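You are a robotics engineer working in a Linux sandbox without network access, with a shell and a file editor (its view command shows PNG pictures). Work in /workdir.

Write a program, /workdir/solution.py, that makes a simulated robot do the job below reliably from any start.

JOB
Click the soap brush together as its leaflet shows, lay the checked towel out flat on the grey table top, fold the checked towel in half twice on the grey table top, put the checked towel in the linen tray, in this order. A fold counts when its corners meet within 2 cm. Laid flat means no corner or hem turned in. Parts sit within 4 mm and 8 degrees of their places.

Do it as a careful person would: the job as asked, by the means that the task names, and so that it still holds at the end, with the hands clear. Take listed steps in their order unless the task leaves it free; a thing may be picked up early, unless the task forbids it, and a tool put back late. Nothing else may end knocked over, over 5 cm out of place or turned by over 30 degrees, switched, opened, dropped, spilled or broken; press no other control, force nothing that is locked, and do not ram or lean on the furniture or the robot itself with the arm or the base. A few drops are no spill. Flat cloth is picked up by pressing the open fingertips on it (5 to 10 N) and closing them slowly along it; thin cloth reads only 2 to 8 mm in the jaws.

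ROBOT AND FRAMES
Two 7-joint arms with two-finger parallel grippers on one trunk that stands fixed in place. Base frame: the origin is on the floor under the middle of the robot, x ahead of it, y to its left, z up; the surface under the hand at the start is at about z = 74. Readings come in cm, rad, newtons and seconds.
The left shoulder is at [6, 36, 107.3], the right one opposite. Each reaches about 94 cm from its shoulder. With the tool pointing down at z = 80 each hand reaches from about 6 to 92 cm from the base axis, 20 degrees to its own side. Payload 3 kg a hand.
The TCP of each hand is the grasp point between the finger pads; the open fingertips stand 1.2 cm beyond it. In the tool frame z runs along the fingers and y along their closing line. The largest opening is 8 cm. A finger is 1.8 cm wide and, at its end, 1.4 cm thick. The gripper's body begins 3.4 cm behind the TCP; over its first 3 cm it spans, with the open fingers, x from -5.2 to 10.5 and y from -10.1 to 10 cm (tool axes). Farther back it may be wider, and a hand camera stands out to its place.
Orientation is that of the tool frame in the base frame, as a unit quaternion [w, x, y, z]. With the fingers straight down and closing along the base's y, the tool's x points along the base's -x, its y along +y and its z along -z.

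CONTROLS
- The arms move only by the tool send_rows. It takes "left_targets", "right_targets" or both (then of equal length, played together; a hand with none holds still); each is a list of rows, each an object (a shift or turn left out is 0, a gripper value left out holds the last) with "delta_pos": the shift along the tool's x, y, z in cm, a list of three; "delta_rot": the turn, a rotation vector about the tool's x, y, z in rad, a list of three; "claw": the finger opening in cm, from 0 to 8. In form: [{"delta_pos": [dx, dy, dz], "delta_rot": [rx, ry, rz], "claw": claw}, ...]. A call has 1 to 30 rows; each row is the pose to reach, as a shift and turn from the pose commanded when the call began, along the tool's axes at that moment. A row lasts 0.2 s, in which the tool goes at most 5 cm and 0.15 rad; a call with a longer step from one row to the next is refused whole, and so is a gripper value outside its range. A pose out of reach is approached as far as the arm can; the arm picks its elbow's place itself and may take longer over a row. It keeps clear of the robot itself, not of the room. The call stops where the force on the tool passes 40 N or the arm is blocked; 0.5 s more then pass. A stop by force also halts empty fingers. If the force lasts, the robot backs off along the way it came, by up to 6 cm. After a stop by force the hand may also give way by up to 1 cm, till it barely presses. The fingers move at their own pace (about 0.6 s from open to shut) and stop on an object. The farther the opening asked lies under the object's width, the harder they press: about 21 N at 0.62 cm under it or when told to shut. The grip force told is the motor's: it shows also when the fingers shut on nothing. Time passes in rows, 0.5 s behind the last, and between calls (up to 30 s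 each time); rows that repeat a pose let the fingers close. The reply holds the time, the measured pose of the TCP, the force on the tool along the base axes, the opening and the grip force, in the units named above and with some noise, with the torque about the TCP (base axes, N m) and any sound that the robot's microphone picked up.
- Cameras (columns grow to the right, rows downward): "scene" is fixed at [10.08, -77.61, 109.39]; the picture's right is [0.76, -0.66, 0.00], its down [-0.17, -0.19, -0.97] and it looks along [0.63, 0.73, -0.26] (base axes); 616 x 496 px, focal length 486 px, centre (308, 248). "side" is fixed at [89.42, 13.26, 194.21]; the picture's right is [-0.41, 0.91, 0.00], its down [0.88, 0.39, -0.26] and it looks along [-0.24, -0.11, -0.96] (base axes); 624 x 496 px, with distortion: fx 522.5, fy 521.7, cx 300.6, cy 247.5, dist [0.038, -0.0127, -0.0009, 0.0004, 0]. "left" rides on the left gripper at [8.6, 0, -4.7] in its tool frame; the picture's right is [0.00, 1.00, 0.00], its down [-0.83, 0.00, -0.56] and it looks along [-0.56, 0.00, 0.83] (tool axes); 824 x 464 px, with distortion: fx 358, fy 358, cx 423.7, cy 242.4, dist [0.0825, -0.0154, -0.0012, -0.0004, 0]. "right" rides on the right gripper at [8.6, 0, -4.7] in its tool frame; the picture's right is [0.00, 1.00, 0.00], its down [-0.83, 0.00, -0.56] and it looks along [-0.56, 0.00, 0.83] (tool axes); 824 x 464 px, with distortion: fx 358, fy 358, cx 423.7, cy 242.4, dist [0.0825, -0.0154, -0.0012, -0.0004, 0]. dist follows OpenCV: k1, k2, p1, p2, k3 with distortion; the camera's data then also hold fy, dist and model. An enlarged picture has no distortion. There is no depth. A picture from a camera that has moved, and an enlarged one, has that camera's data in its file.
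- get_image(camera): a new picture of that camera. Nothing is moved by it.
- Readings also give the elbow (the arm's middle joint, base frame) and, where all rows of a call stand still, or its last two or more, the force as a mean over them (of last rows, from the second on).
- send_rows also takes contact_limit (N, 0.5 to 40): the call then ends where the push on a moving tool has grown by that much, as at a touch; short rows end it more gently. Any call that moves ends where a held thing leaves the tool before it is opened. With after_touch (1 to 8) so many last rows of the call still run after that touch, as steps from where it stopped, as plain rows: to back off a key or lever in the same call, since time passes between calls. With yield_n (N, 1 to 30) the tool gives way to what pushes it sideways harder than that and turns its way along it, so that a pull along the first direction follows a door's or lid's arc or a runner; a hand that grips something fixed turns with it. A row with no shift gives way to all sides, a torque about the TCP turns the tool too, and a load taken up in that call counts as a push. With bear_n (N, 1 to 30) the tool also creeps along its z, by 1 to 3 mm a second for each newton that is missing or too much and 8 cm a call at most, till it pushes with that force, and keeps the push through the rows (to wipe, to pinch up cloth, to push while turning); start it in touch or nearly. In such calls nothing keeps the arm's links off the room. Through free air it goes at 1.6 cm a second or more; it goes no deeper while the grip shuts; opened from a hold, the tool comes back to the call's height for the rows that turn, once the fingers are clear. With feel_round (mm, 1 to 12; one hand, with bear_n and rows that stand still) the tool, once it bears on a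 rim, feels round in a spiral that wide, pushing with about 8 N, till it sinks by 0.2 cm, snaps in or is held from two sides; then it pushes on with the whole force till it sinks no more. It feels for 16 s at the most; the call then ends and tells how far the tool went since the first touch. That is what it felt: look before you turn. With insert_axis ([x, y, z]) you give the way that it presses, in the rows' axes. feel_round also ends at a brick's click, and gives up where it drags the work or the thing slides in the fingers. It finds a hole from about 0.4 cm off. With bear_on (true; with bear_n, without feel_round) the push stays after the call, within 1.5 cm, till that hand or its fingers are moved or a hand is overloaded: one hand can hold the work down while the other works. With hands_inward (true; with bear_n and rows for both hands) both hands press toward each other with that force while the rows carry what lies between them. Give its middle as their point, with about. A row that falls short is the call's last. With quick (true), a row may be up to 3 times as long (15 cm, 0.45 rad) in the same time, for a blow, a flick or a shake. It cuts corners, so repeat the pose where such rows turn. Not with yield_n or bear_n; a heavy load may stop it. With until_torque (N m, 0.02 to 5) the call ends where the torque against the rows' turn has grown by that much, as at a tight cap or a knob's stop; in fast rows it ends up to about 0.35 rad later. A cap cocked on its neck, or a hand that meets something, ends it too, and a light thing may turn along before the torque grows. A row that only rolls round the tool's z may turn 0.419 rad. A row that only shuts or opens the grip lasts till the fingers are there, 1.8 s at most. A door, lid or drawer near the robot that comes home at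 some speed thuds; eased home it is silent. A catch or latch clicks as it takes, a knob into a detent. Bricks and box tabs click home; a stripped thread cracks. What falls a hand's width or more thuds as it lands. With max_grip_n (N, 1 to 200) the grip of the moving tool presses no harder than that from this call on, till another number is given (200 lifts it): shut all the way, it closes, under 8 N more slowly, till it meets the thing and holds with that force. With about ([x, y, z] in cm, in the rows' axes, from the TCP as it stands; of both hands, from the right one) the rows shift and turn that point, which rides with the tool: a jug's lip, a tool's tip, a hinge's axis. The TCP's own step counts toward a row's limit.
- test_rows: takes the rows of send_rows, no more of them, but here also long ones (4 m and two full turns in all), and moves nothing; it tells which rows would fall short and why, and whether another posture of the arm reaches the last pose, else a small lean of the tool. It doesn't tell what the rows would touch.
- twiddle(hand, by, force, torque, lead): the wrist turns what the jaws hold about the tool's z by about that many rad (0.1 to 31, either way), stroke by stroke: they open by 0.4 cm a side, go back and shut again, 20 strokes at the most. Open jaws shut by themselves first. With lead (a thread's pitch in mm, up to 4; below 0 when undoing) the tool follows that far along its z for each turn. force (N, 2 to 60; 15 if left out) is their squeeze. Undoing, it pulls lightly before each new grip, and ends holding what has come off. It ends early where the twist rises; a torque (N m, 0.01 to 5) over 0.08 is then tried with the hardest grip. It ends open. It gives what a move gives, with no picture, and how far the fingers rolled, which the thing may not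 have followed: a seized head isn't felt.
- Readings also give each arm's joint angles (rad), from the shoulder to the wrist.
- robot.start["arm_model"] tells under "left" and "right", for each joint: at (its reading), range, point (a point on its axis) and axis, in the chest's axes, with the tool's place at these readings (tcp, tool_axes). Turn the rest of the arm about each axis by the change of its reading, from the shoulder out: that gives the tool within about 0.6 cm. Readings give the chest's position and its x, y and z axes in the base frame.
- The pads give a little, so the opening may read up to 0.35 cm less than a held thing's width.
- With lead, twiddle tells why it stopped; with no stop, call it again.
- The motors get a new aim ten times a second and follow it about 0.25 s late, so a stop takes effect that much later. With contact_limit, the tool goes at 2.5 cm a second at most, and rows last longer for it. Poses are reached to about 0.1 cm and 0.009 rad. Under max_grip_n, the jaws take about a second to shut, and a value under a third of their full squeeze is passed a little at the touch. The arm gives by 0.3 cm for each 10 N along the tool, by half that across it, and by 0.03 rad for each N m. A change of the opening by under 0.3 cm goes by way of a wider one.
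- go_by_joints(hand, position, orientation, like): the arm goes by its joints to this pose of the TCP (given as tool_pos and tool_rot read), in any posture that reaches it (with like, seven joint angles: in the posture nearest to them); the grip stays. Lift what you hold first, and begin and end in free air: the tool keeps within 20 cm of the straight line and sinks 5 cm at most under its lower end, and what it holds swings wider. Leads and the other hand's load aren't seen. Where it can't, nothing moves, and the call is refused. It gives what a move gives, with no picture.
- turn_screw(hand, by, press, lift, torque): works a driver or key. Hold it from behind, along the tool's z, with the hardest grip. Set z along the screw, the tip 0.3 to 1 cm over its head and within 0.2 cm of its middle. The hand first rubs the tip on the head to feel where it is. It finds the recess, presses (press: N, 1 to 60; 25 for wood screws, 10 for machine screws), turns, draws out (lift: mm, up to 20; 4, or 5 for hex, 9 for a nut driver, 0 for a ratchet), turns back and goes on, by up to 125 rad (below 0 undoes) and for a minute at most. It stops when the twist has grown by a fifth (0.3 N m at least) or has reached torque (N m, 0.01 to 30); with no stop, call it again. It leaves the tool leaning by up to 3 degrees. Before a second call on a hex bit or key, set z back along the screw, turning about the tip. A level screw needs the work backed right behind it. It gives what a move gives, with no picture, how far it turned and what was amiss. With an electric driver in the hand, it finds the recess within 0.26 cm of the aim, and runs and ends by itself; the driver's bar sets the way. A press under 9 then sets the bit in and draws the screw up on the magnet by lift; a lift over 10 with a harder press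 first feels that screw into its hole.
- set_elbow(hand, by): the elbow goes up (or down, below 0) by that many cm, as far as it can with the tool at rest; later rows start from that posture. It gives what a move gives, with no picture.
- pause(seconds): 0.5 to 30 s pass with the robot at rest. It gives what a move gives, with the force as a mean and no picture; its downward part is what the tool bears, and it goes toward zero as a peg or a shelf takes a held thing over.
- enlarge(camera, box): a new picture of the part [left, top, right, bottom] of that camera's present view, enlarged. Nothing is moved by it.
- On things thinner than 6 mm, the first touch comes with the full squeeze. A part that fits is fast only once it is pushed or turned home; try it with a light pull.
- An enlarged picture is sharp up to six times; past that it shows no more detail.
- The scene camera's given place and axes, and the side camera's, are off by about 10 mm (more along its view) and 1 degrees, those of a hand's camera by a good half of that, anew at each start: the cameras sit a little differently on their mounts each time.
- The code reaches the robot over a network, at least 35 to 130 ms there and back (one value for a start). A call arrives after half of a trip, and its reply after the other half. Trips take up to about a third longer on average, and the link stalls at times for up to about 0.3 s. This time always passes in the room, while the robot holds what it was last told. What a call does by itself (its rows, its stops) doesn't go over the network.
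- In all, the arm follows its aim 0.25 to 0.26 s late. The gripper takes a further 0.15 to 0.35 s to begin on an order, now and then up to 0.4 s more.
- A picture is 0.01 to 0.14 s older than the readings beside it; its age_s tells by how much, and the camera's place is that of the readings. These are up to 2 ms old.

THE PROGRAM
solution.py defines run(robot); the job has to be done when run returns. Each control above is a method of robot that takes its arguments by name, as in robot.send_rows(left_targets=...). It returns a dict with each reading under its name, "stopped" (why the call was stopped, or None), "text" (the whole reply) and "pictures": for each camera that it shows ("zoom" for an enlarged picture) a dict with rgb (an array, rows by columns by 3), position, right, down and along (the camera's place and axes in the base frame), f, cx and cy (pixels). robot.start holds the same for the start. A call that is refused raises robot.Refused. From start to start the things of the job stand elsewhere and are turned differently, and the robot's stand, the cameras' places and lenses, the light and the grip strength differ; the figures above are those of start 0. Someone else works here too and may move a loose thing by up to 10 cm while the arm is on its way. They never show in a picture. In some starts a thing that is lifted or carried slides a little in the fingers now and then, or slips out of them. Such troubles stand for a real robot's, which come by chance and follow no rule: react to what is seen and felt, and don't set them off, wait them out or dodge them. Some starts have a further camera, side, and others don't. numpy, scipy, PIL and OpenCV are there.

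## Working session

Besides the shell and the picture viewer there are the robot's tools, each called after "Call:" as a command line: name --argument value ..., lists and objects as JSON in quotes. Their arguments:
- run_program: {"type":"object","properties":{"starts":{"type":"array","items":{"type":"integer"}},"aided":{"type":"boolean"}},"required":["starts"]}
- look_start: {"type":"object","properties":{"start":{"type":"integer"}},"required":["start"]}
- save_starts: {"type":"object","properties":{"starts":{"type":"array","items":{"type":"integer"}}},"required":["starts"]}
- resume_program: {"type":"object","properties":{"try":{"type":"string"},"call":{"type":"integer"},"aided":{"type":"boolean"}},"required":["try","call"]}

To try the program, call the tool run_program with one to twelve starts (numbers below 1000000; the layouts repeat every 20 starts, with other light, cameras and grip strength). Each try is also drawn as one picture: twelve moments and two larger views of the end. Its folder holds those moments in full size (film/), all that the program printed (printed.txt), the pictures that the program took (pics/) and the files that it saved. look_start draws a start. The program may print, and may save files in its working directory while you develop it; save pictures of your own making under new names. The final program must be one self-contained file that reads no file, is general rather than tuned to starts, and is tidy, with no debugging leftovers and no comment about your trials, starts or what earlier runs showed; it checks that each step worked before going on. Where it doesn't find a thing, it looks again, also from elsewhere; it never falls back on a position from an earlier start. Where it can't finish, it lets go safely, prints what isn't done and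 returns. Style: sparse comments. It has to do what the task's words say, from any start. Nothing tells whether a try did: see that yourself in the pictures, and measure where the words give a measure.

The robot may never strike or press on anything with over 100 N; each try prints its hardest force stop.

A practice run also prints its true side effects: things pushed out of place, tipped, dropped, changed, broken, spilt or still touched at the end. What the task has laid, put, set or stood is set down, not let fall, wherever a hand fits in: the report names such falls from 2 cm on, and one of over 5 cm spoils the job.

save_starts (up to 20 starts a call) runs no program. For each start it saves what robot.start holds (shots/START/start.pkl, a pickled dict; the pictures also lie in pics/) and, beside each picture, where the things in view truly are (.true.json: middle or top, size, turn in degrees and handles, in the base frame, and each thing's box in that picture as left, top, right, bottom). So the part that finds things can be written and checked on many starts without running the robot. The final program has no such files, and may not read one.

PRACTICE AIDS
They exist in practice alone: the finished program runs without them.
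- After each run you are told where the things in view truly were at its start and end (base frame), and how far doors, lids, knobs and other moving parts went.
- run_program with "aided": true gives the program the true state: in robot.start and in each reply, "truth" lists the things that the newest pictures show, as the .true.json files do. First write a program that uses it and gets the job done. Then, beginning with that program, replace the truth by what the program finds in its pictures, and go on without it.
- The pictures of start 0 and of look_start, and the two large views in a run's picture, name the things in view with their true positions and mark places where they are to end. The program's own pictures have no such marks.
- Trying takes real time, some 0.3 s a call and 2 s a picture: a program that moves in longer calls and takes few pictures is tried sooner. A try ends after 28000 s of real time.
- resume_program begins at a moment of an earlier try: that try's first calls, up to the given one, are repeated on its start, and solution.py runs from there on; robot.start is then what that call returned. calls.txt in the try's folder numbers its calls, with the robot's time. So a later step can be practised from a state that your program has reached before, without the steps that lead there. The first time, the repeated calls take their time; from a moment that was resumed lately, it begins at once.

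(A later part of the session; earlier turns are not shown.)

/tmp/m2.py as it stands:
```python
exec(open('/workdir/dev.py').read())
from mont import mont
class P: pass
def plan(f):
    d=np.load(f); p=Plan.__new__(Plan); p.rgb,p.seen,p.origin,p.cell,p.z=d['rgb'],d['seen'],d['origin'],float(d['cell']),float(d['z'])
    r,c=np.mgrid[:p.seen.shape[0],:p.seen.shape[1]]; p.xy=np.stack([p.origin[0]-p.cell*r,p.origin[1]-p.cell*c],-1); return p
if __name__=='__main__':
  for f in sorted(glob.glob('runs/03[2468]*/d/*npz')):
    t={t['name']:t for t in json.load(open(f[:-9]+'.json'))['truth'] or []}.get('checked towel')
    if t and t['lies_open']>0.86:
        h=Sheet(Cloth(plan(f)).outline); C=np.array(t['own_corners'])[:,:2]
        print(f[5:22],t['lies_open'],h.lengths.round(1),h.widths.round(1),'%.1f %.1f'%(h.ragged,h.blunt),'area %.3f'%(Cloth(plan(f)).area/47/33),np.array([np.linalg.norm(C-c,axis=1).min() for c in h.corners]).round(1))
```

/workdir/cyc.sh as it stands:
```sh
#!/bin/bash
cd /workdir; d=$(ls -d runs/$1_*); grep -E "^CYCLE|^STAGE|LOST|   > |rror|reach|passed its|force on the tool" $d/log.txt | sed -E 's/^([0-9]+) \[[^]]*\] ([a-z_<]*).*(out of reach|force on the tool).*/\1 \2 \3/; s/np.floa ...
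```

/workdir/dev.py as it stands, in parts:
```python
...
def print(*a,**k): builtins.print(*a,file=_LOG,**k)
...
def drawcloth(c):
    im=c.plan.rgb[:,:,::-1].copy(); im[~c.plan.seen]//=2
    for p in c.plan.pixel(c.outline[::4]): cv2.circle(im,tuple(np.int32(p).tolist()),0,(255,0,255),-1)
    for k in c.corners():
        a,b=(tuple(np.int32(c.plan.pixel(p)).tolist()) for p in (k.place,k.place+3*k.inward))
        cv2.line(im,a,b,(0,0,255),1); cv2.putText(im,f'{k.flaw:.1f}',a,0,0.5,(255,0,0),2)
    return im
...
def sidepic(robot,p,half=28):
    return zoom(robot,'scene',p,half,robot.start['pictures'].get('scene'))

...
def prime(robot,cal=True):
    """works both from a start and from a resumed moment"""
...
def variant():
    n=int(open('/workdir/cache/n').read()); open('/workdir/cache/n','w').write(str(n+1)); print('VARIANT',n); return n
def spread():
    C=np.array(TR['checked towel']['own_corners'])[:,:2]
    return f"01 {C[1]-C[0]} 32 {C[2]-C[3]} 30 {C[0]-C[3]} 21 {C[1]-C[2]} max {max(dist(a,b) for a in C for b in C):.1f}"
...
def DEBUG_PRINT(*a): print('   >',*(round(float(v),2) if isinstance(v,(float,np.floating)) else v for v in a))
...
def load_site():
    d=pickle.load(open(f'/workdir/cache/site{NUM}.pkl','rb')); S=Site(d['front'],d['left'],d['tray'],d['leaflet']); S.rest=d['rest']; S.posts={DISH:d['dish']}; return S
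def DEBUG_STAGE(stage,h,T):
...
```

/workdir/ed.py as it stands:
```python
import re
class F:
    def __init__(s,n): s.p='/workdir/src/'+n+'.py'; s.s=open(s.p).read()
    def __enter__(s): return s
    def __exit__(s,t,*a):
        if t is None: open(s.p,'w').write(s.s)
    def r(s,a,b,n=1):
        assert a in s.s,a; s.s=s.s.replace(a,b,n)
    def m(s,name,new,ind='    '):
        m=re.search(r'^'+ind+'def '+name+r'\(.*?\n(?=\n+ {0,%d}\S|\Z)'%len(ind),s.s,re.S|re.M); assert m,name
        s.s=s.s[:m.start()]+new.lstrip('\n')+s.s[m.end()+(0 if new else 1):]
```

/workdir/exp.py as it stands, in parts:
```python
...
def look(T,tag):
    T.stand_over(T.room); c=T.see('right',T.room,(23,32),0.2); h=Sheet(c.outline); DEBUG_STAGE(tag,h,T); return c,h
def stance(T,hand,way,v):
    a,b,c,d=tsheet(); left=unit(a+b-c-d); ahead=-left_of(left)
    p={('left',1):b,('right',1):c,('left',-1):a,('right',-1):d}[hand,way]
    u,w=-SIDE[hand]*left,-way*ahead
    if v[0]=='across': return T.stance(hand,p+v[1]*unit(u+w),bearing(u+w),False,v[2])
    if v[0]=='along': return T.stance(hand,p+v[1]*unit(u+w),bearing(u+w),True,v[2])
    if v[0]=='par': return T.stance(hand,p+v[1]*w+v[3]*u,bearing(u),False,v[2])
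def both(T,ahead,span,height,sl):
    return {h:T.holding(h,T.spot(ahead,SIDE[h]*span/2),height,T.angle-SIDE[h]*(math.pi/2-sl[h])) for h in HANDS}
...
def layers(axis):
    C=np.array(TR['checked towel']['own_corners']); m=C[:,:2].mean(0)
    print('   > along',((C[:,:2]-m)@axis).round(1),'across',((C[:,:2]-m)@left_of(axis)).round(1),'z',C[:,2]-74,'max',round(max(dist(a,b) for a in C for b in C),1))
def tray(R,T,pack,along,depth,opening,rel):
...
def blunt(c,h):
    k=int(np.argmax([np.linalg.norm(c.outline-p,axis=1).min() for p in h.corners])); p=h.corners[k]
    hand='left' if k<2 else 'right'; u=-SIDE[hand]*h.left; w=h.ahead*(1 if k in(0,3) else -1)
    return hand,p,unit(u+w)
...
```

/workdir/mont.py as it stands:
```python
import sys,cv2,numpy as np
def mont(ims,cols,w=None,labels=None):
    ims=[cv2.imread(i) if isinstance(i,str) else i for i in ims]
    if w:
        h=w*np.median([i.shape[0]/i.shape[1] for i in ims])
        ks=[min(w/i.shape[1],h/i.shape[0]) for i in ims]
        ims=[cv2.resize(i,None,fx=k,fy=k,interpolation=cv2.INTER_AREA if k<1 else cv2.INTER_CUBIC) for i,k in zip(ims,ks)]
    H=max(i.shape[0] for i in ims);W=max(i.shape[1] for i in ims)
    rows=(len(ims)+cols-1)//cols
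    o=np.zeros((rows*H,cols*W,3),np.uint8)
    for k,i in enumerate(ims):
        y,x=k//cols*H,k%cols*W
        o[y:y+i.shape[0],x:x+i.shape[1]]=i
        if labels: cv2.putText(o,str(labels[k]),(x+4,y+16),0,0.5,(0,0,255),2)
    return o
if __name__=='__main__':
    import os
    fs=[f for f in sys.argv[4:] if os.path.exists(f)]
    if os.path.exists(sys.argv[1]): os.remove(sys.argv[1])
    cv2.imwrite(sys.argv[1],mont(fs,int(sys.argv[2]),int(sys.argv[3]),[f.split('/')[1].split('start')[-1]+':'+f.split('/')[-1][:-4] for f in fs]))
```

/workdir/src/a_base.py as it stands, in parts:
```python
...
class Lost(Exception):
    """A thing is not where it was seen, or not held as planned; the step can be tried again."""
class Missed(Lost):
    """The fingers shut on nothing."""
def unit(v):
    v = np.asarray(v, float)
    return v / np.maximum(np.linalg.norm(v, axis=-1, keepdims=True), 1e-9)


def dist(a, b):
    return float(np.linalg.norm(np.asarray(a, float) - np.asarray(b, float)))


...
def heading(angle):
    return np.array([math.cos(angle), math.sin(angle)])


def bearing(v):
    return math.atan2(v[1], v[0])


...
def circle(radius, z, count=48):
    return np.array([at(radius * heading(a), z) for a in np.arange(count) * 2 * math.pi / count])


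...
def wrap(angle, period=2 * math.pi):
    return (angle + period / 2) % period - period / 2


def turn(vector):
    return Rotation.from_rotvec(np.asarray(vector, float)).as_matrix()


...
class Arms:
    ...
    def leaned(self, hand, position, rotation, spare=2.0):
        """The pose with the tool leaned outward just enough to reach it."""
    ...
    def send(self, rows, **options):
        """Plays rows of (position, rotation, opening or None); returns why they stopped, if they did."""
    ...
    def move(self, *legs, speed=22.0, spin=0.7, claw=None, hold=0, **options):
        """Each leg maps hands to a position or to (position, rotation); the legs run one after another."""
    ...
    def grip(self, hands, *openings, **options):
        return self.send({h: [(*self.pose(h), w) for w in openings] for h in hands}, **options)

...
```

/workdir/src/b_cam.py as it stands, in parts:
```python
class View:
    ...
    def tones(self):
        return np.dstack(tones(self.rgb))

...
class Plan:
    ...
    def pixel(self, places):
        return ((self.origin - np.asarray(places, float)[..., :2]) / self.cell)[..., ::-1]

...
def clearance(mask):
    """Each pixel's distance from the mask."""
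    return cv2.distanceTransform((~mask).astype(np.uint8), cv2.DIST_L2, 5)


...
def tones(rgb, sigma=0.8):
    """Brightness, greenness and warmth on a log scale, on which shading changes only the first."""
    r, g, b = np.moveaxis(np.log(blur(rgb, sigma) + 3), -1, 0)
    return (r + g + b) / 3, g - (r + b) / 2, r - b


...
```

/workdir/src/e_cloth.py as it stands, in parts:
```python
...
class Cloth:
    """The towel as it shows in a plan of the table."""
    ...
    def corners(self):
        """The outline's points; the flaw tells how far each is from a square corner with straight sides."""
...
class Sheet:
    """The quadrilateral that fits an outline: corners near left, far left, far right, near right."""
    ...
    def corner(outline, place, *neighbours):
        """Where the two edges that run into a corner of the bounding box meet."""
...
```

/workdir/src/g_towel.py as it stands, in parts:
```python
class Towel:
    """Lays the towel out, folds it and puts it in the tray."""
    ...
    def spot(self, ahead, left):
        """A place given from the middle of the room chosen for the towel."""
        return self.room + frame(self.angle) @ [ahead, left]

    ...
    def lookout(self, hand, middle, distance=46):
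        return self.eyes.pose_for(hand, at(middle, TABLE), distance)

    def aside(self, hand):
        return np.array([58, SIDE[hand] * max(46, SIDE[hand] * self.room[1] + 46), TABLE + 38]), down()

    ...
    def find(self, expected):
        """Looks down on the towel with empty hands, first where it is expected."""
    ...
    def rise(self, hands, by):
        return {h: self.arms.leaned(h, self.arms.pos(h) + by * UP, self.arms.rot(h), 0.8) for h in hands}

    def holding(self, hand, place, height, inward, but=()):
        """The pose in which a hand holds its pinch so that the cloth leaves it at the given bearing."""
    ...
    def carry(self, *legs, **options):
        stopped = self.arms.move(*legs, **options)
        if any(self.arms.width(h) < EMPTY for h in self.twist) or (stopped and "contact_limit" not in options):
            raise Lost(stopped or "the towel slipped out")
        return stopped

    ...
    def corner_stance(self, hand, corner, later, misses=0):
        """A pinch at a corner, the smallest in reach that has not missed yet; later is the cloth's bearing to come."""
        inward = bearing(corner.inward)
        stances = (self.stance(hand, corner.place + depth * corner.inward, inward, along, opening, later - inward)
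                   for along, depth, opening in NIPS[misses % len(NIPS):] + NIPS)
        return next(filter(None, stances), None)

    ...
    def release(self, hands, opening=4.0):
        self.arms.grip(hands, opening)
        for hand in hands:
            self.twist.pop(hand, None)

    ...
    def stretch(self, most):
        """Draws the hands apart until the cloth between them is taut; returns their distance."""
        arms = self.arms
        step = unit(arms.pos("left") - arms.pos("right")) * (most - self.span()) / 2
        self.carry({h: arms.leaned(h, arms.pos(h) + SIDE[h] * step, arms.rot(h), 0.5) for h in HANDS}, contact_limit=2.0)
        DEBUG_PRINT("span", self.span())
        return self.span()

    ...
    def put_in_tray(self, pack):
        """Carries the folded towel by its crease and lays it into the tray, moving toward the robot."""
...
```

Call:
resume_program --try "043_start26" --call 151 --aided true

```text
start 26: the program ran to its end; ended at 273 s after 20 calls; force stops 0; side effects: none; picture: runs/051_start26/film.png
truly, at the start (base frame, cm): brush dish middle [84.9, 29.7, 75.0], turned -11.0 degrees; bristle head middle [71.8, 30.5, 76.1], turned 73.0 degrees; brush seal middle [79.2, 40.6, 74.9], turned -115.0 degrees; soap chamber middle [58.2, 37.7, 76.2], turned -156.0 degrees; push top middle [58.7, 20.5, 74.9], turned 173.0 degrees; checked towel middle [70.1, -0.8, 75.8], its own corners [[67.8, 10.9, 74.1], [75.4, 3.3, 74.2], [78.1, 2.9, 74.1], [57.5, -7.1, 74.1]], 23% lying open; grey table top top [82.7, 0.2, 74.0], turned -90.0 degrees; linen tray top [83.0, -31.9, 74.6], turned -93.0 degrees; ring rest middle [79.2, 40.6, 74.3], turned -115.0 degrees; linen tray middle [83.0, -31.9, 75.4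], turned -93.0 degrees
truly, at the end (base frame, cm): brush dish middle [70.3, 43.2, 75.0], turned -15.0 degrees; bristle head middle [70.5, 43.2, 76.9], turned 74.0 degrees; brush seal middle [70.5, 43.2, 77.9], turned -131.0 degrees; soap chamber middle [70.5, 43.2, 80.4], turned -155.0 degrees; push top middle [70.5, 43.2, 82.9], turned 173.0 degrees; checked towel middle [74.7, 5.9, 74.4], its own corners [[86.8, 28.6, 74.1], [61.2, 29.4, 74.1], [58.5, -17.1, 74.8], [81.9, -14.5, 77.5]], 81% lying open; grey table top top [82.7, 0.2, 74.0], turned -90.0 degrees; linen tray top [83.0, -31.9, 74.6], turned -93.0 degrees; ring rest middle [79.2, 40.6, 74.3], turned -116.0 degrees
```

```bash
cd /workdir && cat > mm.sh <<'E'
#!/bin/bash
# mm.sh cols w RUN...
cd /workdir; c=$1; w=$2; shift 2; fs=""; for r in "$@"; do ./cyc.sh $r; for f in $(ls runs/${r}_*/d/*.png | grep -v prime); do p=${f%.png}_plan.jpg; [ -f $p ] && fs="$fs $p" || fs="$fs $f"; done; done; python3 mont.py v/a.jpg $c $w $fs; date
E
chmod +x mm.sh; ./mm.sh 3 560 049 050 051
```

```text
STAGE a @006 mid[-0. 2.] L[46.5 43.8] W[32.9 31.8] r3.2 b3.6 a0.945 open 0.92;
C 0;STAGE b @017 mid[0. 1.] L[46.6 46.5] W[33.9 31.9] r3.1 b2.5 a0.968 open 0.94;
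STAGE a @006 mid[-0. 2.] L[46.6 43.7] W[32.9 31.8] r3.2 b3.5 a0.946 open 0.92;
C 1;pinched l 0.28/14 r 0.24/15;span 42.01;STAGE b @020 mid[-6. -0.] L[46.1 46. ] W[27.8 27.4] r2.1 b3.0 a0.823 open 0.85;
STAGE a @006 mid[0. 2.] L[46.6 43.7] W[32.9 31.9] r3.2 b3.5 a0.946 open 0.92;
C 2;pinched l 0.26/14 r 0.29/15;span 41.38;STAGE b @020 mid[ 3. -1.] L[46.5 46. ] W[29.7 29.3] r2.3 b1.4 a0.861 open 0.81;
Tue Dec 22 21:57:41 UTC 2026
```

View /workdir/v/a.jpg

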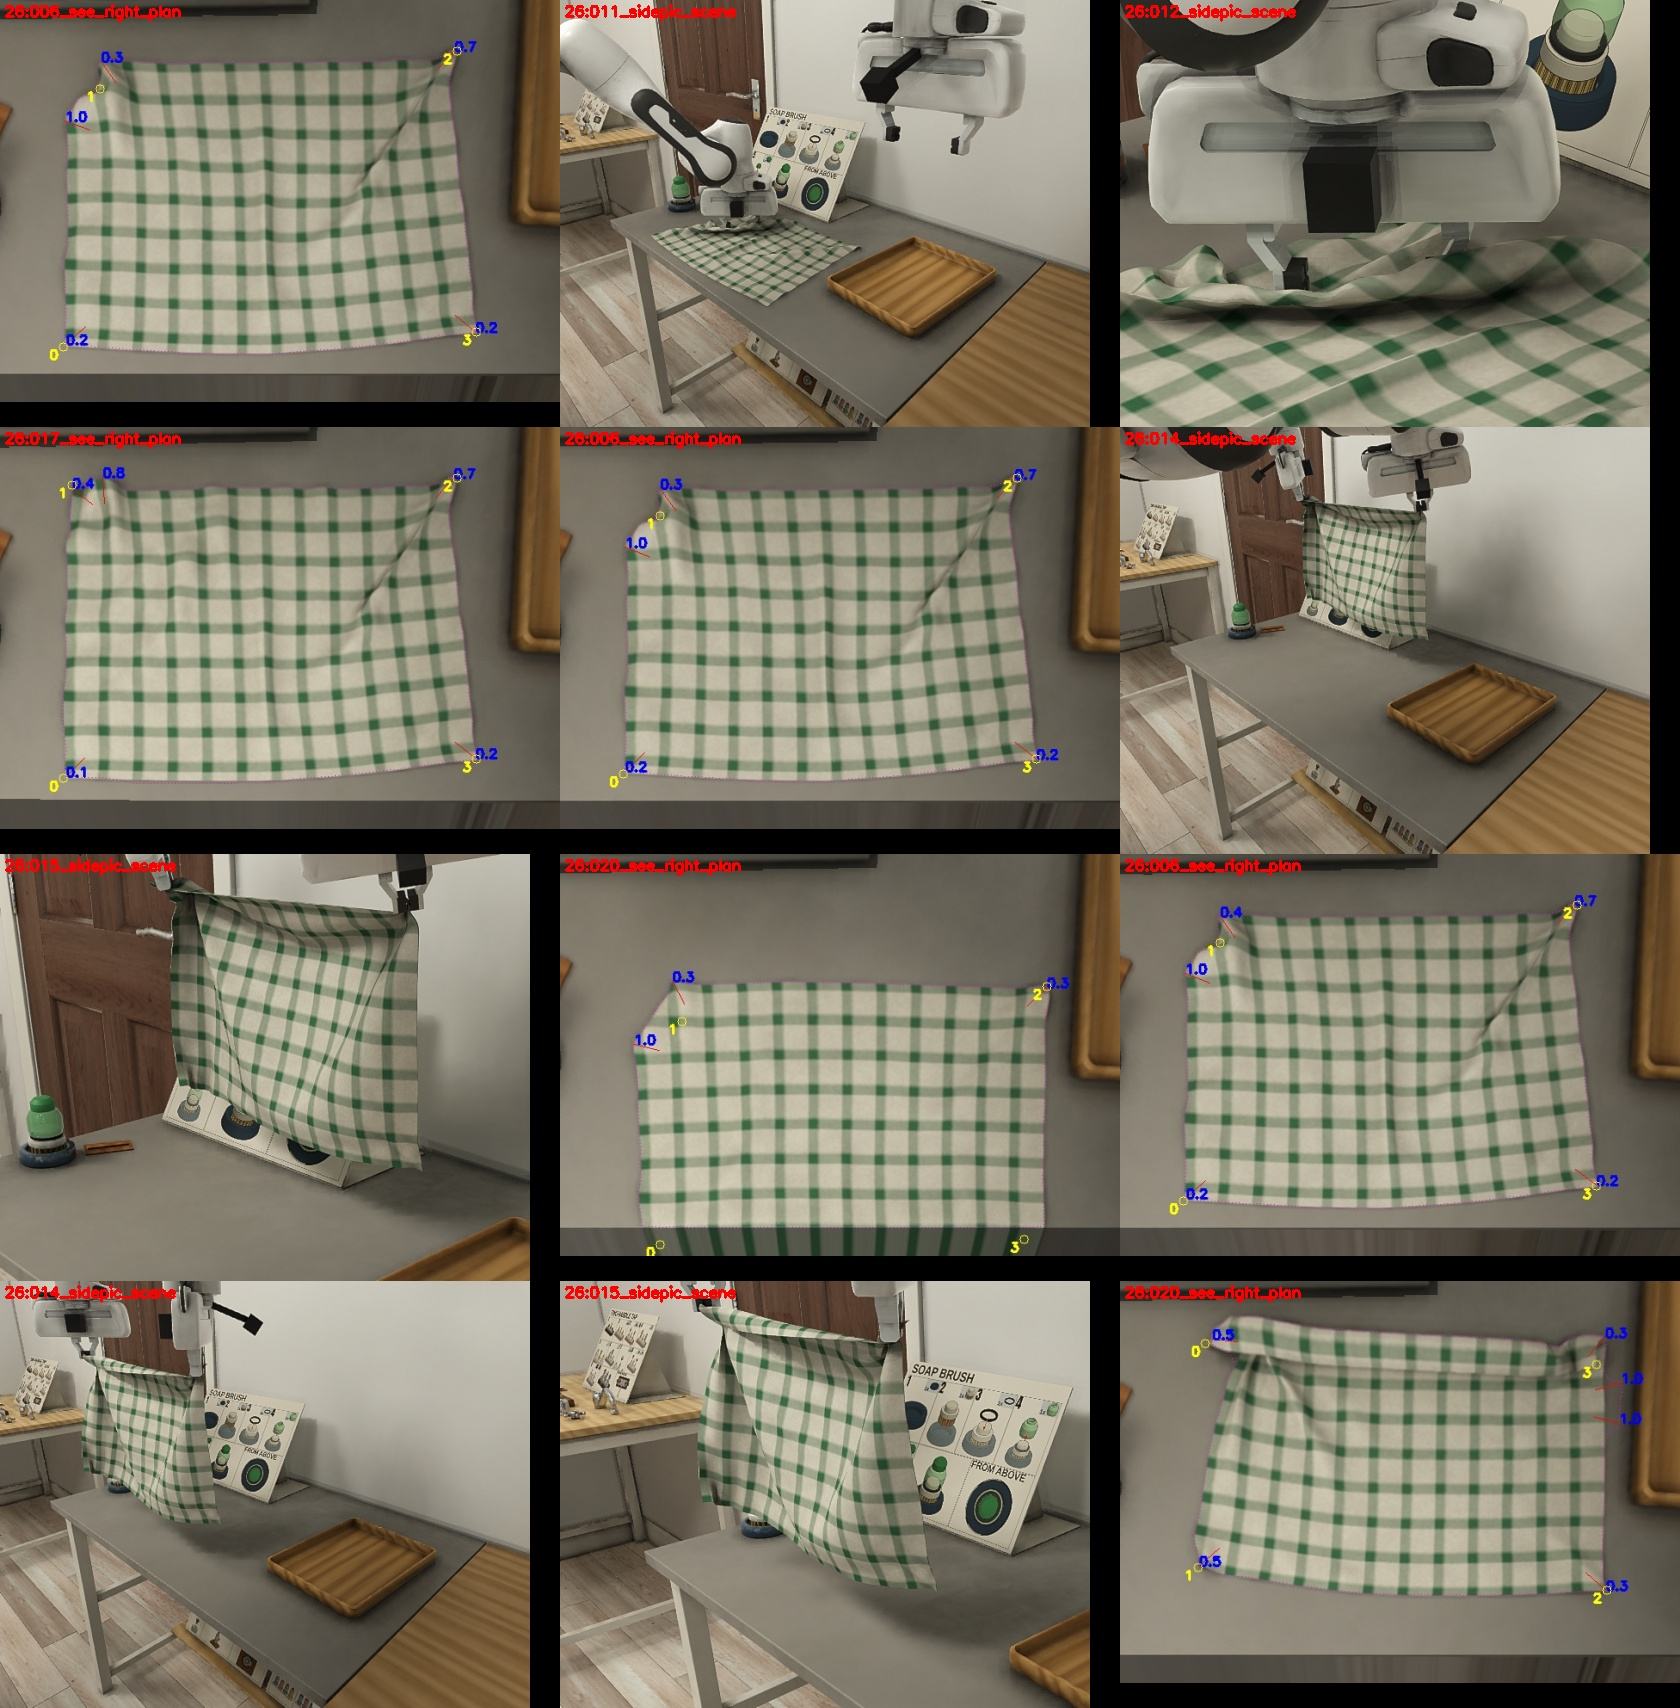

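```bash
cd /workdir && cat >> exp.py <<'E'
def rub(R,T,c,h,depth,run,back,op=6,press=4,where=None):
    A=T.arms; hand,p,n=where or blunt(c,h); A.go(OTHER[hand],T.aside(OTHER[hand]))
    s=T.stance(hand,p+depth*n,bearing(n),False,op)
    A.move({hand:A.leaned(hand,s[0]+12*UP,s[1],0.8)},{hand:(s[0]+1.6*UP,s[1])},claw={hand:op},max_grip_n=200)
    A.move({hand:(s[0]+0.3*UP,s[1])},contact_limit=3); p0=A.pos(hand)
    A.send({hand:[(p0+k*at(n,0),A.rot(hand),None) for k in (0,0,*np.arange(0,run+.1,1.0),*np.arange(run,run-back-.1,-1.0))]},bear_n=press)
    A.move(T.rise([hand],6))
E
cat > solution.py <<'E'
exec(open('/workdir/dev.py').read()); exec(open('/workdir/exp.py').read())
@guarded
def run(robot):
    v=variant(); R,A,E=prime(robot); T=Towel(A,E,load_site())
    c,h=look(T,'a'); print('CYCLE',v)
    if v==0: rub(R,T,c,h,10,9,9)
    if v==1: rub(R,T,c,h,4.3,5,0,0.3,5)
    if v==2: rub(R,T,c,h,1.5,5,0,6,5,('left',(h.corners[0]+h.corners[1])/2,-h.left)); rub(R,T,c,h,7,9,9,6,5,('right',(h.corners[2]+h.corners[3])/2,h.left))
    c,h=look(T,'b')
E
echo 0 > cache/n
```

```text
(no output)
```

Call:
resume_program --try "043_start26" --call 163 --aided true

```text
start 26: the program ran to its end; ended at 288 s after 14 calls; force stops 0; side effects: none; picture: runs/052_start26/film.png
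truly, at the start (base frame, cm): brush dish middle [84.9, 29.7, 75.0], turned -11.0 degrees; bristle head middle [71.8, 30.5, 76.1], turned 73.0 degrees; brush seal middle [79.2, 40.6, 74.9], turned -115.0 degrees; soap chamber middle [58.2, 37.7, 76.2], turned -156.0 degrees; push top middle [58.7, 20.5, 74.9], turned 173.0 degrees; checked towel middle [70.1, -0.8, 75.8], its own corners [[67.8, 10.9, 74.1], [75.4, 3.3, 74.2], [78.1, 2.9, 74.1], [57.5, -7.1, 74.1]], 23% lying open; grey table top top [82.7, 0.2, 74.0], turned -90.0 degrees; linen tray top [83.0, -31.9, 74.6], turned -93.0 degrees; ring rest middle [79.2, 40.6, 74.3], turned -115.0 degrees; linen tray middle [83.0, -31.9, 75.4], turned -93.0 degrees
truly, at the end (base frame, cm): brush dish middle [70.3, 43.2, 75.0], turned -15.0 degrees; bristle head middle [70.5, 43.2, 76.9], turned 74.0 degrees; brush seal middle [70.5, 43.2, 77.9], turned -131.0 degrees; soap chamber middle [70.5, 43.2, 80.4], turned -155.0 degrees; push top middle [70.5, 43.2, 82.9], turned 173.0 degrees; checked towel middle [70.5, 5.9, 74.1], its own corners [[53.7, 29.2, 74.5], [83.3, 23.0, 74.1], [86.6, -17.9, 74.1], [53.6, -17.2, 74.1]], 95% lying open; grey table top top [82.7, 0.2, 74.0], turned -90.0 degrees; linen tray top [83.0, -31.9, 74.6], turned -93.0 degrees; ring rest middle [79.2, 40.6, 74.3], turned -116.0 degrees
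```

Call:
resume_program --try "043_start26" --call 163 --aided true

```text
start 26: the program ran to its end; ended at 289 s after 14 calls; force stops 0; side effects: none; picture: runs/053_start26/film.png
truly, at the start (base frame, cm): brush dish middle [84.9, 29.7, 75.0], turned -11.0 degrees; bristle head middle [71.8, 30.5, 76.1], turned 73.0 degrees; brush seal middle [79.2, 40.6, 74.9], turned -115.0 degrees; soap chamber middle [58.2, 37.7, 76.2], turned -156.0 degrees; push top middle [58.7, 20.5, 74.9], turned 173.0 degrees; checked towel middle [70.1, -0.8, 75.8], its own corners [[67.8, 10.9, 74.1], [75.4, 3.3, 74.2], [78.1, 2.9, 74.1], [57.5, -7.1, 74.1]], 23% lying open; grey table top top [82.7, 0.2, 74.0], turned -90.0 degrees; linen tray top [83.0, -31.9, 74.6], turned -93.0 degrees; ring rest middle [79.2, 40.6, 74.3], turned -115.0 degrees; linen tray middle [83.0, -31.9, 75.4], turned -93.0 degrees
truly, at the end (base frame, cm): brush dish middle [70.3, 43.2, 75.0], turned -15.0 degrees; bristle head middle [70.5, 43.2, 76.9], turned 74.0 degrees; brush seal middle [70.5, 43.2, 77.9], turned -131.0 degrees; soap chamber middle [70.5, 43.2, 80.4], turned -155.0 degrees; push top middle [70.5, 43.2, 82.9], turned 173.0 degrees; checked towel middle [70.3, 5.8, 74.2], its own corners [[54.0, 29.3, 74.5], [80.7, 21.7, 74.1], [86.6, -17.9, 74.1], [53.6, -17.2, 74.1]], 92% lying open; grey table top top [82.7, 0.2, 74.0], turned -90.0 degrees; linen tray top [83.0, -31.9, 74.6], turned -93.0 degrees; ring rest middle [79.2, 40.6, 74.3], turned -116.0 degrees
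```

Call:
resume_program --try "043_start30" --call 185 --aided true

```text
start 30: the program ran to its end; ended at 385 s after 20 calls; force stops 0; side effects: none; picture: runs/054_start30/film.png
truly, at the start (base frame, cm): brush dish middle [52.5, 22.1, 75.0], turned -77.0 degrees; bristle head middle [60.2, 7.0, 76.1], turned -24.0 degrees; brush seal middle [62.1, 33.2, 74.9], turned -78.0 degrees; soap chamber middle [38.2, 12.2, 76.2], turned 28.0 degrees; push top middle [34.7, 24.3, 74.9], turned 58.0 degrees; checked towel middle [55.9, -7.8, 76.0], its own corners [[52.2, 2.9, 74.1], [59.6, -4.5, 74.2], [62.4, -5.7, 74.1], [44.7, -15.4, 74.5]], 21% lying open; grey table top top [62.7, -9.8, 74.0], turned -90.0 degrees; linen tray top [53.2, -42.1, 74.6], turned -87.0 degrees; soap brush leaflet middle [79.9, 11.9, 87.3], turned -88.0 degrees; ring rest middle [62.1, 33.2, 74.3], turned -78.0 degrees; linen tray middle [53.2, -42.1, 75.4], turned -87.0 degrees
truly, at the end (base frame, cm): brush dish middle [50.9, 33.0, 75.0], turned -81.0 degrees; bristle head middle [50.7, 32.9, 76.9], turned -68.0 degrees; brush seal middle [50.8, 32.9, 77.9], turned -77.0 degrees; soap chamber middle [50.7, 32.9, 80.4], turned 30.0 degrees; push top middle [50.7, 32.9, 82.9], turned 58.0 degrees; checked towel middle [51.9, -6.9, 74.5], its own corners [[64.7, 17.6, 74.1], [38.4, 14.0, 74.2], [38.1, -21.1, 75.8], [65.9, -20.5, 74.4]], 74% lying open; grey table top top [62.7, -9.8, 74.0], turned -90.0 degrees; linen tray top [53.2, -42.1, 74.6], turned -87.0 degrees; ring rest middle [62.1, 33.2, 74.3], turned -78.0 degrees; door lever middle [97.2, 56.1, 102.1], turned to -0.0 degrees (shut 0.0, open 40.0); soap brush leaflet middle [79.9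, 11.9, 87.3], turned -88.0 degrees
truly, parts that move: door lever turns from 0 (shut) to 40 (open) degrees: -0 at the start, -0 to -0 on the way, -0 at the end
```

```bash
cd /workdir && ./mm.sh 4 460 052 053 054
```

```text
STAGE a @006 mid[-0. -1.] L[45.7 45.9] W[33.1 32.7] r2.2 b2.9 a0.978 open 0.95;
C 0;STAGE b @014 mid[-0. -1.] L[45.8 45.6] W[33.2 32.8] r2.2 b2.9 a0.977 open 0.95;
STAGE a @006 mid[-0. -1.] L[45.7 46. ] W[33.1 32.7] r2.2 b2.9 a0.980 open 0.95;
C 1;STAGE b @014 open 0.92;
STAGE a @007 mid[ 1. -2.] L[41.1 39.8] W[30.9 32.8] r2.4 b1.1 a0.821 open 0.8;
C 2;STAGE b @020 open 0.74;
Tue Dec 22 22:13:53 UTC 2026
```

View /workdir/v/a.jpg

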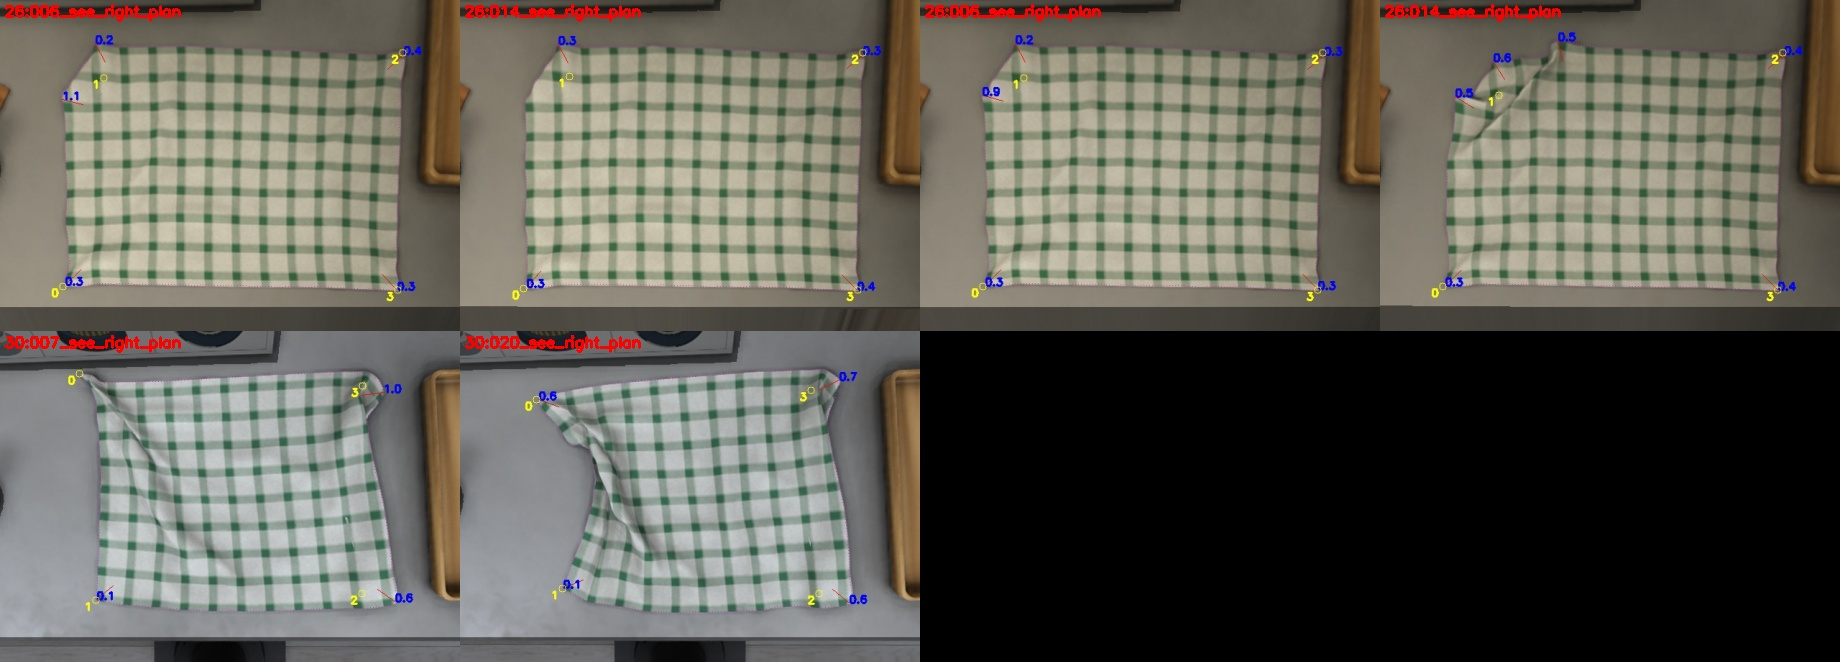

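```bash
cd /workdir && python3 - <<'E'
from ed import F
with F('e_cloth') as f:
    f.r('''    def corners(self):''','''    def weave(self, place):
        """The bearing of the stripes about a place, up to a quarter turn."""
        dx, dy = np.gradient(tones(self.plan.rgb, 2.0)[1])
        slope = (dx + 1j * dy)[(np.linalg.norm(self.plan.xy - place, axis=-1) < 3.5) & (clearance(~self.mask) > 5)]
        return np.angle((slope ** 4 / (np.abs(slope) ** 2 + 1e-12)).sum()) / 4

    def covers(self, corner, other):
        """Whether, of two flaps side by side, the first lies on top: its stripes run on where they overlap."""
        overlap = self.weave((corner.place + other.place) / 2 + 12.5 * unit(corner.inward + other.inward))
        gaps = [abs(wrap(self.weave(c.place + 7 * c.inward) - overlap, math.pi / 2)) for c in (corner, other)]
        return gaps[0] < gaps[1]

    def corners(self):''')
E
cat > /tmp/lay.py <<'E'
import sys; sys.argv=['x']; __name__='x'
exec(open('/tmp/m2.py').read())
out=[]
rooms={21:(65,-4),22:(66,-2),24:(66,2),26:(71,6),27:(61,8),28:(61,3),30:(51,-4),31:(66,14)}
for a in "21:146 21:229 22:145 22:281 24:135 26:139 26:222 27:151 27:230 28:155 28:214 28:265 30:172 31:169 31:260".split():
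    s,n=a.split(':'); f=glob.glob(f'runs/043_start{s}/d/{n}_*npz')[0]; c=Cloth(plan(f)); room=np.array(rooms[int(s)])
    K=[min(c.corners(),key=lambda k:dist(k.place,room+[10,y])+6*k.flaw) for y in (9,-11)]
    m=(K[0].place+K[1].place)/2+12.5*unit(K[0].inward+K[1].inward)
    print(a,[int(np.degrees(c.weave(p))%90) for p in (K[0].place+7*K[0].inward,m,K[1].place+7*K[1].inward)],'left on top' if c.covers(*K) else 'right')
    im=drawcloth(c)
    for p in (K[0].place+7*K[0].inward,m,K[1].place+7*K[1].inward): cv2.circle(im,tuple(np.int32(c.plan.pixel(p)).tolist()),35,(0,0,255),1)
    cv2.imwrite(f'/tmp/{s}_{n}.jpg',im); out.append(cv2.resize(im,(380,271)))
cv2.imwrite('v/a.jpg',np.vstack([np.hstack(out[i:i+5]) for i in (0,5,10)]))
E
python3 /tmp/lay.py
```

```text
21:146 [38, 34, 34] right
21:229 [50, 48, 34] left on top
22:145 [48, 48, 35] left on top
22:281 [53, 51, 42] left on top
24:135 [35, 35, 30] left on top
26:139 [44, 36, 32] right
26:222 [43, 34, 34] right
27:151 [38, 31, 31] right
27:230 [37, 35, 32] left on top
28:155 [38, 35, 45] left on top
28:214 [55, 53, 47] left on top
28:265 [53, 46, 44] right
30:172 [51, 18, 27] right
31:169 [47, 27, 27] right
31:260 [41, 32, 29] right
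```

View /workdir/v/a.jpg

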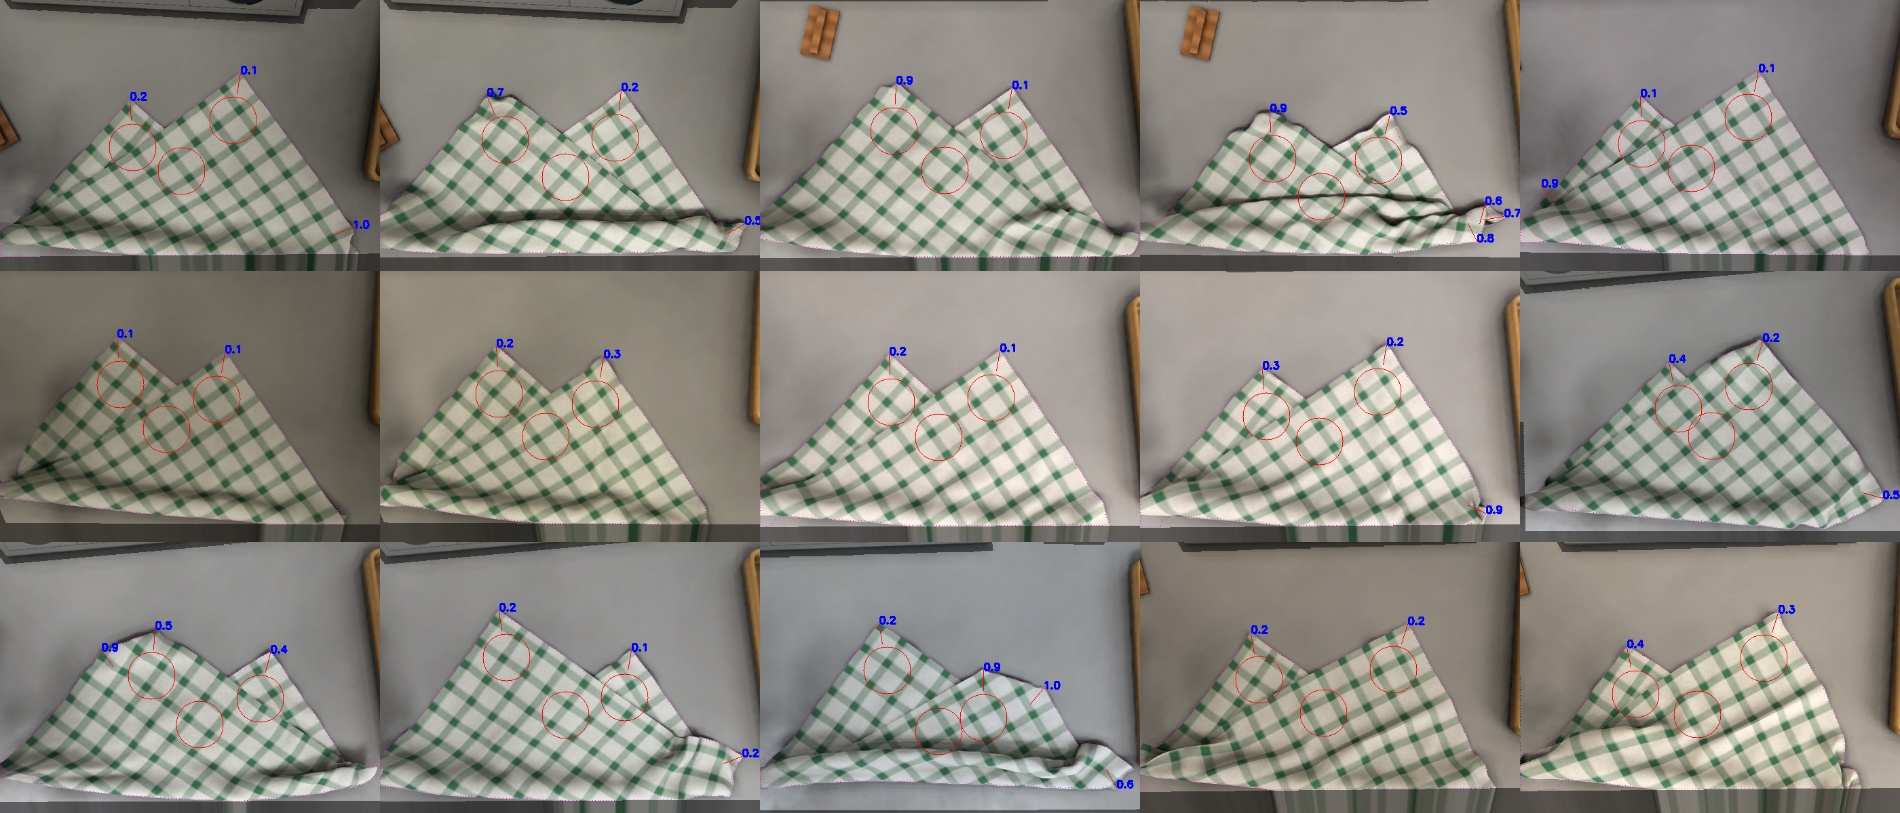

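```bash
cd /workdir && python3 - <<'E'
from ed import F
with F('e_cloth') as f:
    f.m('covers','')
    f.r("return np.angle((slope ** 4 / (np.abs(slope) ** 2 + 1e-12)).sum()) / 4","return np.angle((slope ** 4 / (np.abs(slope) ** 2 + 1e-12)).sum()) / 4 % (math.pi / 2)")
    f.r("axis=-1) < 3.5) & (clearance","axis=-1) < 4.5) & (clearance")
    f.r("ROUNDS = 8","ROUNDS = 10")
with F('g_towel') as f:
    f.r("self.relays = self.misses = 0","self.relays = self.strokes = self.misses = 0")
    f.m('pinch','''
    def touch(self, stances, press, clear=1.6):
        """Sets the open fingertips on the cloth and presses."""
        arms = self.arms
        if not all(stances.values()) or dist(*(stances[h][0] if h in stances else arms.pos(h) for h in HANDS)) < 24:
            raise Lost("no room for the hand")
        self.carry({h: arms.leaned(h, s[0] + 12 * UP, s[1], 0.8) for h, s in stances.items()},
                   {h: arms.leaned(h, s[0] + clear * UP, s[1], 0.3) for h, s in stances.items()},
                   claw={h: s[3] for h, s in stances.items()})
        arms.move({h: (s[0] + 0.5 * UP, s[1]) for h, s in stances.items()}, contact_limit=3.5)
        if any(dist(arms.pos(h), s[0]) > max(2.2, clear / 2) for h, s in stances.items()):
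            raise Lost("the hand did not get down to the towel")
        arms.grip(stances, None, None, None, bear_n=press)

    def pinch(self, stances, layers=1, clear=1.6, ease=0.0):
        """Shuts the fingertips on the cloth; they may first ease toward the other hand."""
        arms, press = self.arms, 6 if layers == 1 else 10
        self.touch(stances, press, clear)
        toward = {h: unit((arms.pos(OTHER[h]) - arms.pos(h)) * [1, 1, 0]) * ease for h in stances}
        shares = [(0.5, 1), (1, 1)] * (ease > 0) + [(1, 1), (1, 0), (1, 0)]
        for _ in range(min(layers, 3)):
            if arms.send({h: [(arms.pos(h) + k * toward[h], arms.rot(h), w * s[3]) for k, w in shares]
                          for h, s in stances.items()}, bear_n=press, max_grip_n=15):
                arms.grip(stances, 0, max_grip_n=15)
            DEBUG_PRINT("shut", *(arms.width(h) for h in stances)) if layers > 1 else 0
            if all(arms.width(h) > PLY * (layers - 0.5) for h in stances):
                break
        arms.move(self.rise(stances, 0.8), claw=dict.fromkeys(stances, 0), hold=2, max_grip_n=16)
        DEBUG_PRINT("pinched", *(f"{h[0]} {arms.width(h)}" for h in stances))
        if not all(PLY * (layers - 0.5) < arms.width(h) < 1.7 for h in stances):
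            self.release(stances)
            raise Missed("the pinch came up short")
        self.twist.update({h: s[2] for h, s in stances.items()})
''')
    f.m('take_corner','''
    def peek(self, hand, middle, half):
        """Looks down on a place with one hand while the other holds on."""
        self.carry(self.rise([hand], 10 * (self.arms.pos(hand)[2] < TABLE + 14)),
                   {hand: self.lookout(hand, middle + [0, 6 * SIDE[hand]], 41)})
        return self.see(hand, middle, half)

    def take_corner(self, hand, window, cost, later, ease=0.0, cloth=None):
        """Pinches the corner of least cost in a window (middle, half size), while the other hand holds on."""
        for misses in range(3):
            corner = min((cloth if cloth and not misses else self.peek(hand, *window)).corners(), key=cost, default=None)
            DEBUG_PRINT("corner", corner and (corner.place - self.room).round(), corner and corner.flaw)
            if corner is None:
                break
            with contextlib.suppress(Missed):
                return self.pinch({hand: self.corner_stance(hand, corner, later, misses)}, ease=ease)
        raise Lost("no corner could be taken")
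''')
    f.r("self.take_corner(other, self.spot(-2, -6 * side), (17, 22), lambda","self.take_corner(other, (self.spot(-2, -6 * side), (17, 22)), lambda")
    f.m('open_diagonal','''
    def open_diagonal(self, span):
        """With opposite corners in hand, draws the other two out on the table and takes the upper flap's long hem."""
        def near(ahead, left, care):
            return lambda c: dist(c.place, self.spot(ahead, left)) + care * c.flaw

        self.carry(*(self.both(ahead, span, height) for ahead, height in ((15, 33), (13, 28), (7, 24))), speed=10)
        self.carry(self.both(-13, span, 5), speed=16)
        self.release(["right"])
        window = self.room, (20, 35)
        cloth = self.peek("right", *window)
        DEBUG_PRINT("weave", round(math.degrees(cloth.weave(self.spot(-1.5, 0)) - self.angle)))
        if cloth.weave(self.spot(-1.5, 0)) - self.angle < 0.73:
            self.take_corner("right", window, near(10, -11, 6), 0.75 * math.pi, 1.6, cloth)
        else:
            self.take_corner("right", window, near(-13, -35, 1), 0.75 * math.pi, 1.6, cloth)
            self.release(["left"])
            self.take_corner("left", window, near(10, 11, 6), -0.75 * math.pi, 1.6)
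''')
    f.m('lay','''
    def lay(self, way):
        """Lifts the towel by a long hem and lays it out, moving back (-1) or ahead over the table's edge (1)."""
        slant, span = -way * math.pi / 4, np.clip(self.span() - 2, 26, 39)
        self.carry(self.rise(HANDS, 8), self.both(-way * 4, span, 40, slant), self.both(-way * 13, span, 40, slant))
        span = self.stretch(LONG + 1) - 0.8
        if span > LONG - 1:
            raise Lost("these are not neighbouring corners")
        brink = self.site.front - self.room[0] - 4.5
        path = ([(brink, 38), (brink, 22), (-10, 12), (4, 5), (11, 3.5), (14.2, 1.5)] if way > 0 else
                [(19, 34), (16, 29), (10, 25), (0, 15), (-10, 6), (-14.2, 1.5)])
        self.carry(*(self.both(ahead, span, height, slant) for ahead, height in path), speed=16)
        self.release(HANDS, 5.0)
        self.strokes = 0

    def smooth(self, sheet):
        """Strokes the ends of the shorter long hem outward with the fingertips."""
        way = 1 if sheet.lengths[1] < sheet.lengths[0] else -1
        stances, strokes = {}, {}
        for hand, corner, width in zip(HANDS, sheet.corners[[1, 2] if way > 0 else [0, 3]], sheet.widths):
            axes = np.array([-SIDE[hand] * sheet.left, -way * sheet.ahead])
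            inward = axes.sum(0)
            stances[hand] = next(filter(None, (self.stance(hand, corner + depth * inward, bearing(inward), False, 3.5)
                                               for depth in (4.2, 5.5, 7))), None)
            strokes[hand] = -at(np.clip([(LONG - sheet.lengths.min()) / 2, 0.6 * (SHORT - width)], 0.3, [2.2, 1.4]) @ axes, 0)
        self.strokes += 1
        self.touch(stances, 4)
        self.arms.send({h: [(self.arms.pos(h) + k * strokes[h], self.arms.rot(h), 5.0) for k in (0.2, 0.4, 0.6, 0.8, 1, 1)]
                        for h in HANDS}, bear_n=4, max_grip_n=200)
''')
    f.r('''            if 41 < np.linalg.norm(hem)''','''            if 42.5 < np.linalg.norm(hem)''')
    f.r('''flaw < 3 and self.relays < 4 else 0''','''flaw < 3 and self.relays < 5 and cloth.area > 0.6 * LONG * SHORT else 0''')
    f.r('''            self.lay(way)
''','''            # Every second time the towel is turned over, so that a corner that curls under curls up instead.
            self.lay(way if self.relays % 2 else 1)
''')
    f.r('''                if stage < 0:
                    self.spread(cloth)
                else:
                    (self.fold_lengthwise, self.fold_across, self.put_in_tray)[stage](sheet)
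''','''                if stage >= 0:
                    (self.fold_lengthwise, self.fold_across, self.put_in_tray)[stage](sheet)
                elif self.strokes < 2 and sheet.area > 0.89 * LONG * SHORT and sheet.ragged < 3.2 and sheet.blunt < 2.6:
                    DEBUG_PRINT("smooth")
                    self.smooth(sheet)
                else:
                    self.spread(cloth)
''')
E
cat >> exp.py <<'E'
def fold2(R,T,strip,op,bias):
    hand,inward="right",T.angle+math.pi/2
    T.pinch({hand:T.stance(hand,strip.middle+bias*strip.left-0.5*strip.ahead,bearing(strip.left),True,op)},layers=2,clear=2.2)
    path=[(2,24),(14,24),(12,21),(5,18),(-8,6),(-12,2)]
    T.carry(T.rise([hand],18),*({hand:T.holding(hand,T.spot(-3,l),z+(8-op)/2*(z>10),inward)} for l,z in path[:2]),speed=15)
    sidepic(R,T.arms.pos(hand)-10*UP,15)
    T.carry(*({hand:T.holding(hand,T.spot(-3,l),z+(8-op)/2*(z>10),inward)} for l,z in path[2:]),speed=15)
    T.release([hand],5.0)
E
cat > solution.py <<'E'
exec(open('/workdir/dev.py').read()); exec(open('/workdir/exp.py').read())
@guarded
def run(robot):
    v=variant(); R,A,E=prime(robot); T=Towel(A,E,load_site())
    c,h=look(T,'a'); print('CYCLE',v)
    fold2(R,T,h,*[(4.6,0),(6,0)][v%2])
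    c,h=look(T,'b'); layers(h.left)
    T.put_in_tray(h); c=T.find(T.site.tray[0]); DEBUG_STAGE('t',Sheet(c.outline),T); layers(heading(T.site.tray[1]))
E
echo 0 > cache/n; sed -i 's/| grep -v prime); do/| grep -v prime | awk '"'"'{a[NR]=$0} END{for(i=1+'"'"'${SKIP:-0}'"'"';i<=NR;i++) if(!(a[i]~\/scene\/ \&\& a[i+1]~\/scene\/)) print a[i]}'"'"'); do/' mm.sh; cat mm.sh
```

```text
#!/bin/bash
# mm.sh cols w RUN...
cd /workdir; c=$1; w=$2; shift 2; fs=""; for r in "$@"; do ./cyc.sh $r; for f in $(ls runs/${r}_*/d/*.png | grep -v prime | awk '{a[NR]=$0} END{for(i=1+'${SKIP:-0}';i<=NR;i++) if(!(a[i]~/scene/ && a[i+1]~/scene/)) print a[i]}'); do p=${f%.png}_plan.jpg; [ -f $p ] && fs="$fs $p" || fs="$fs $f"; done; done; python3 mont.py v/a.jpg $c $w $fs; date
```

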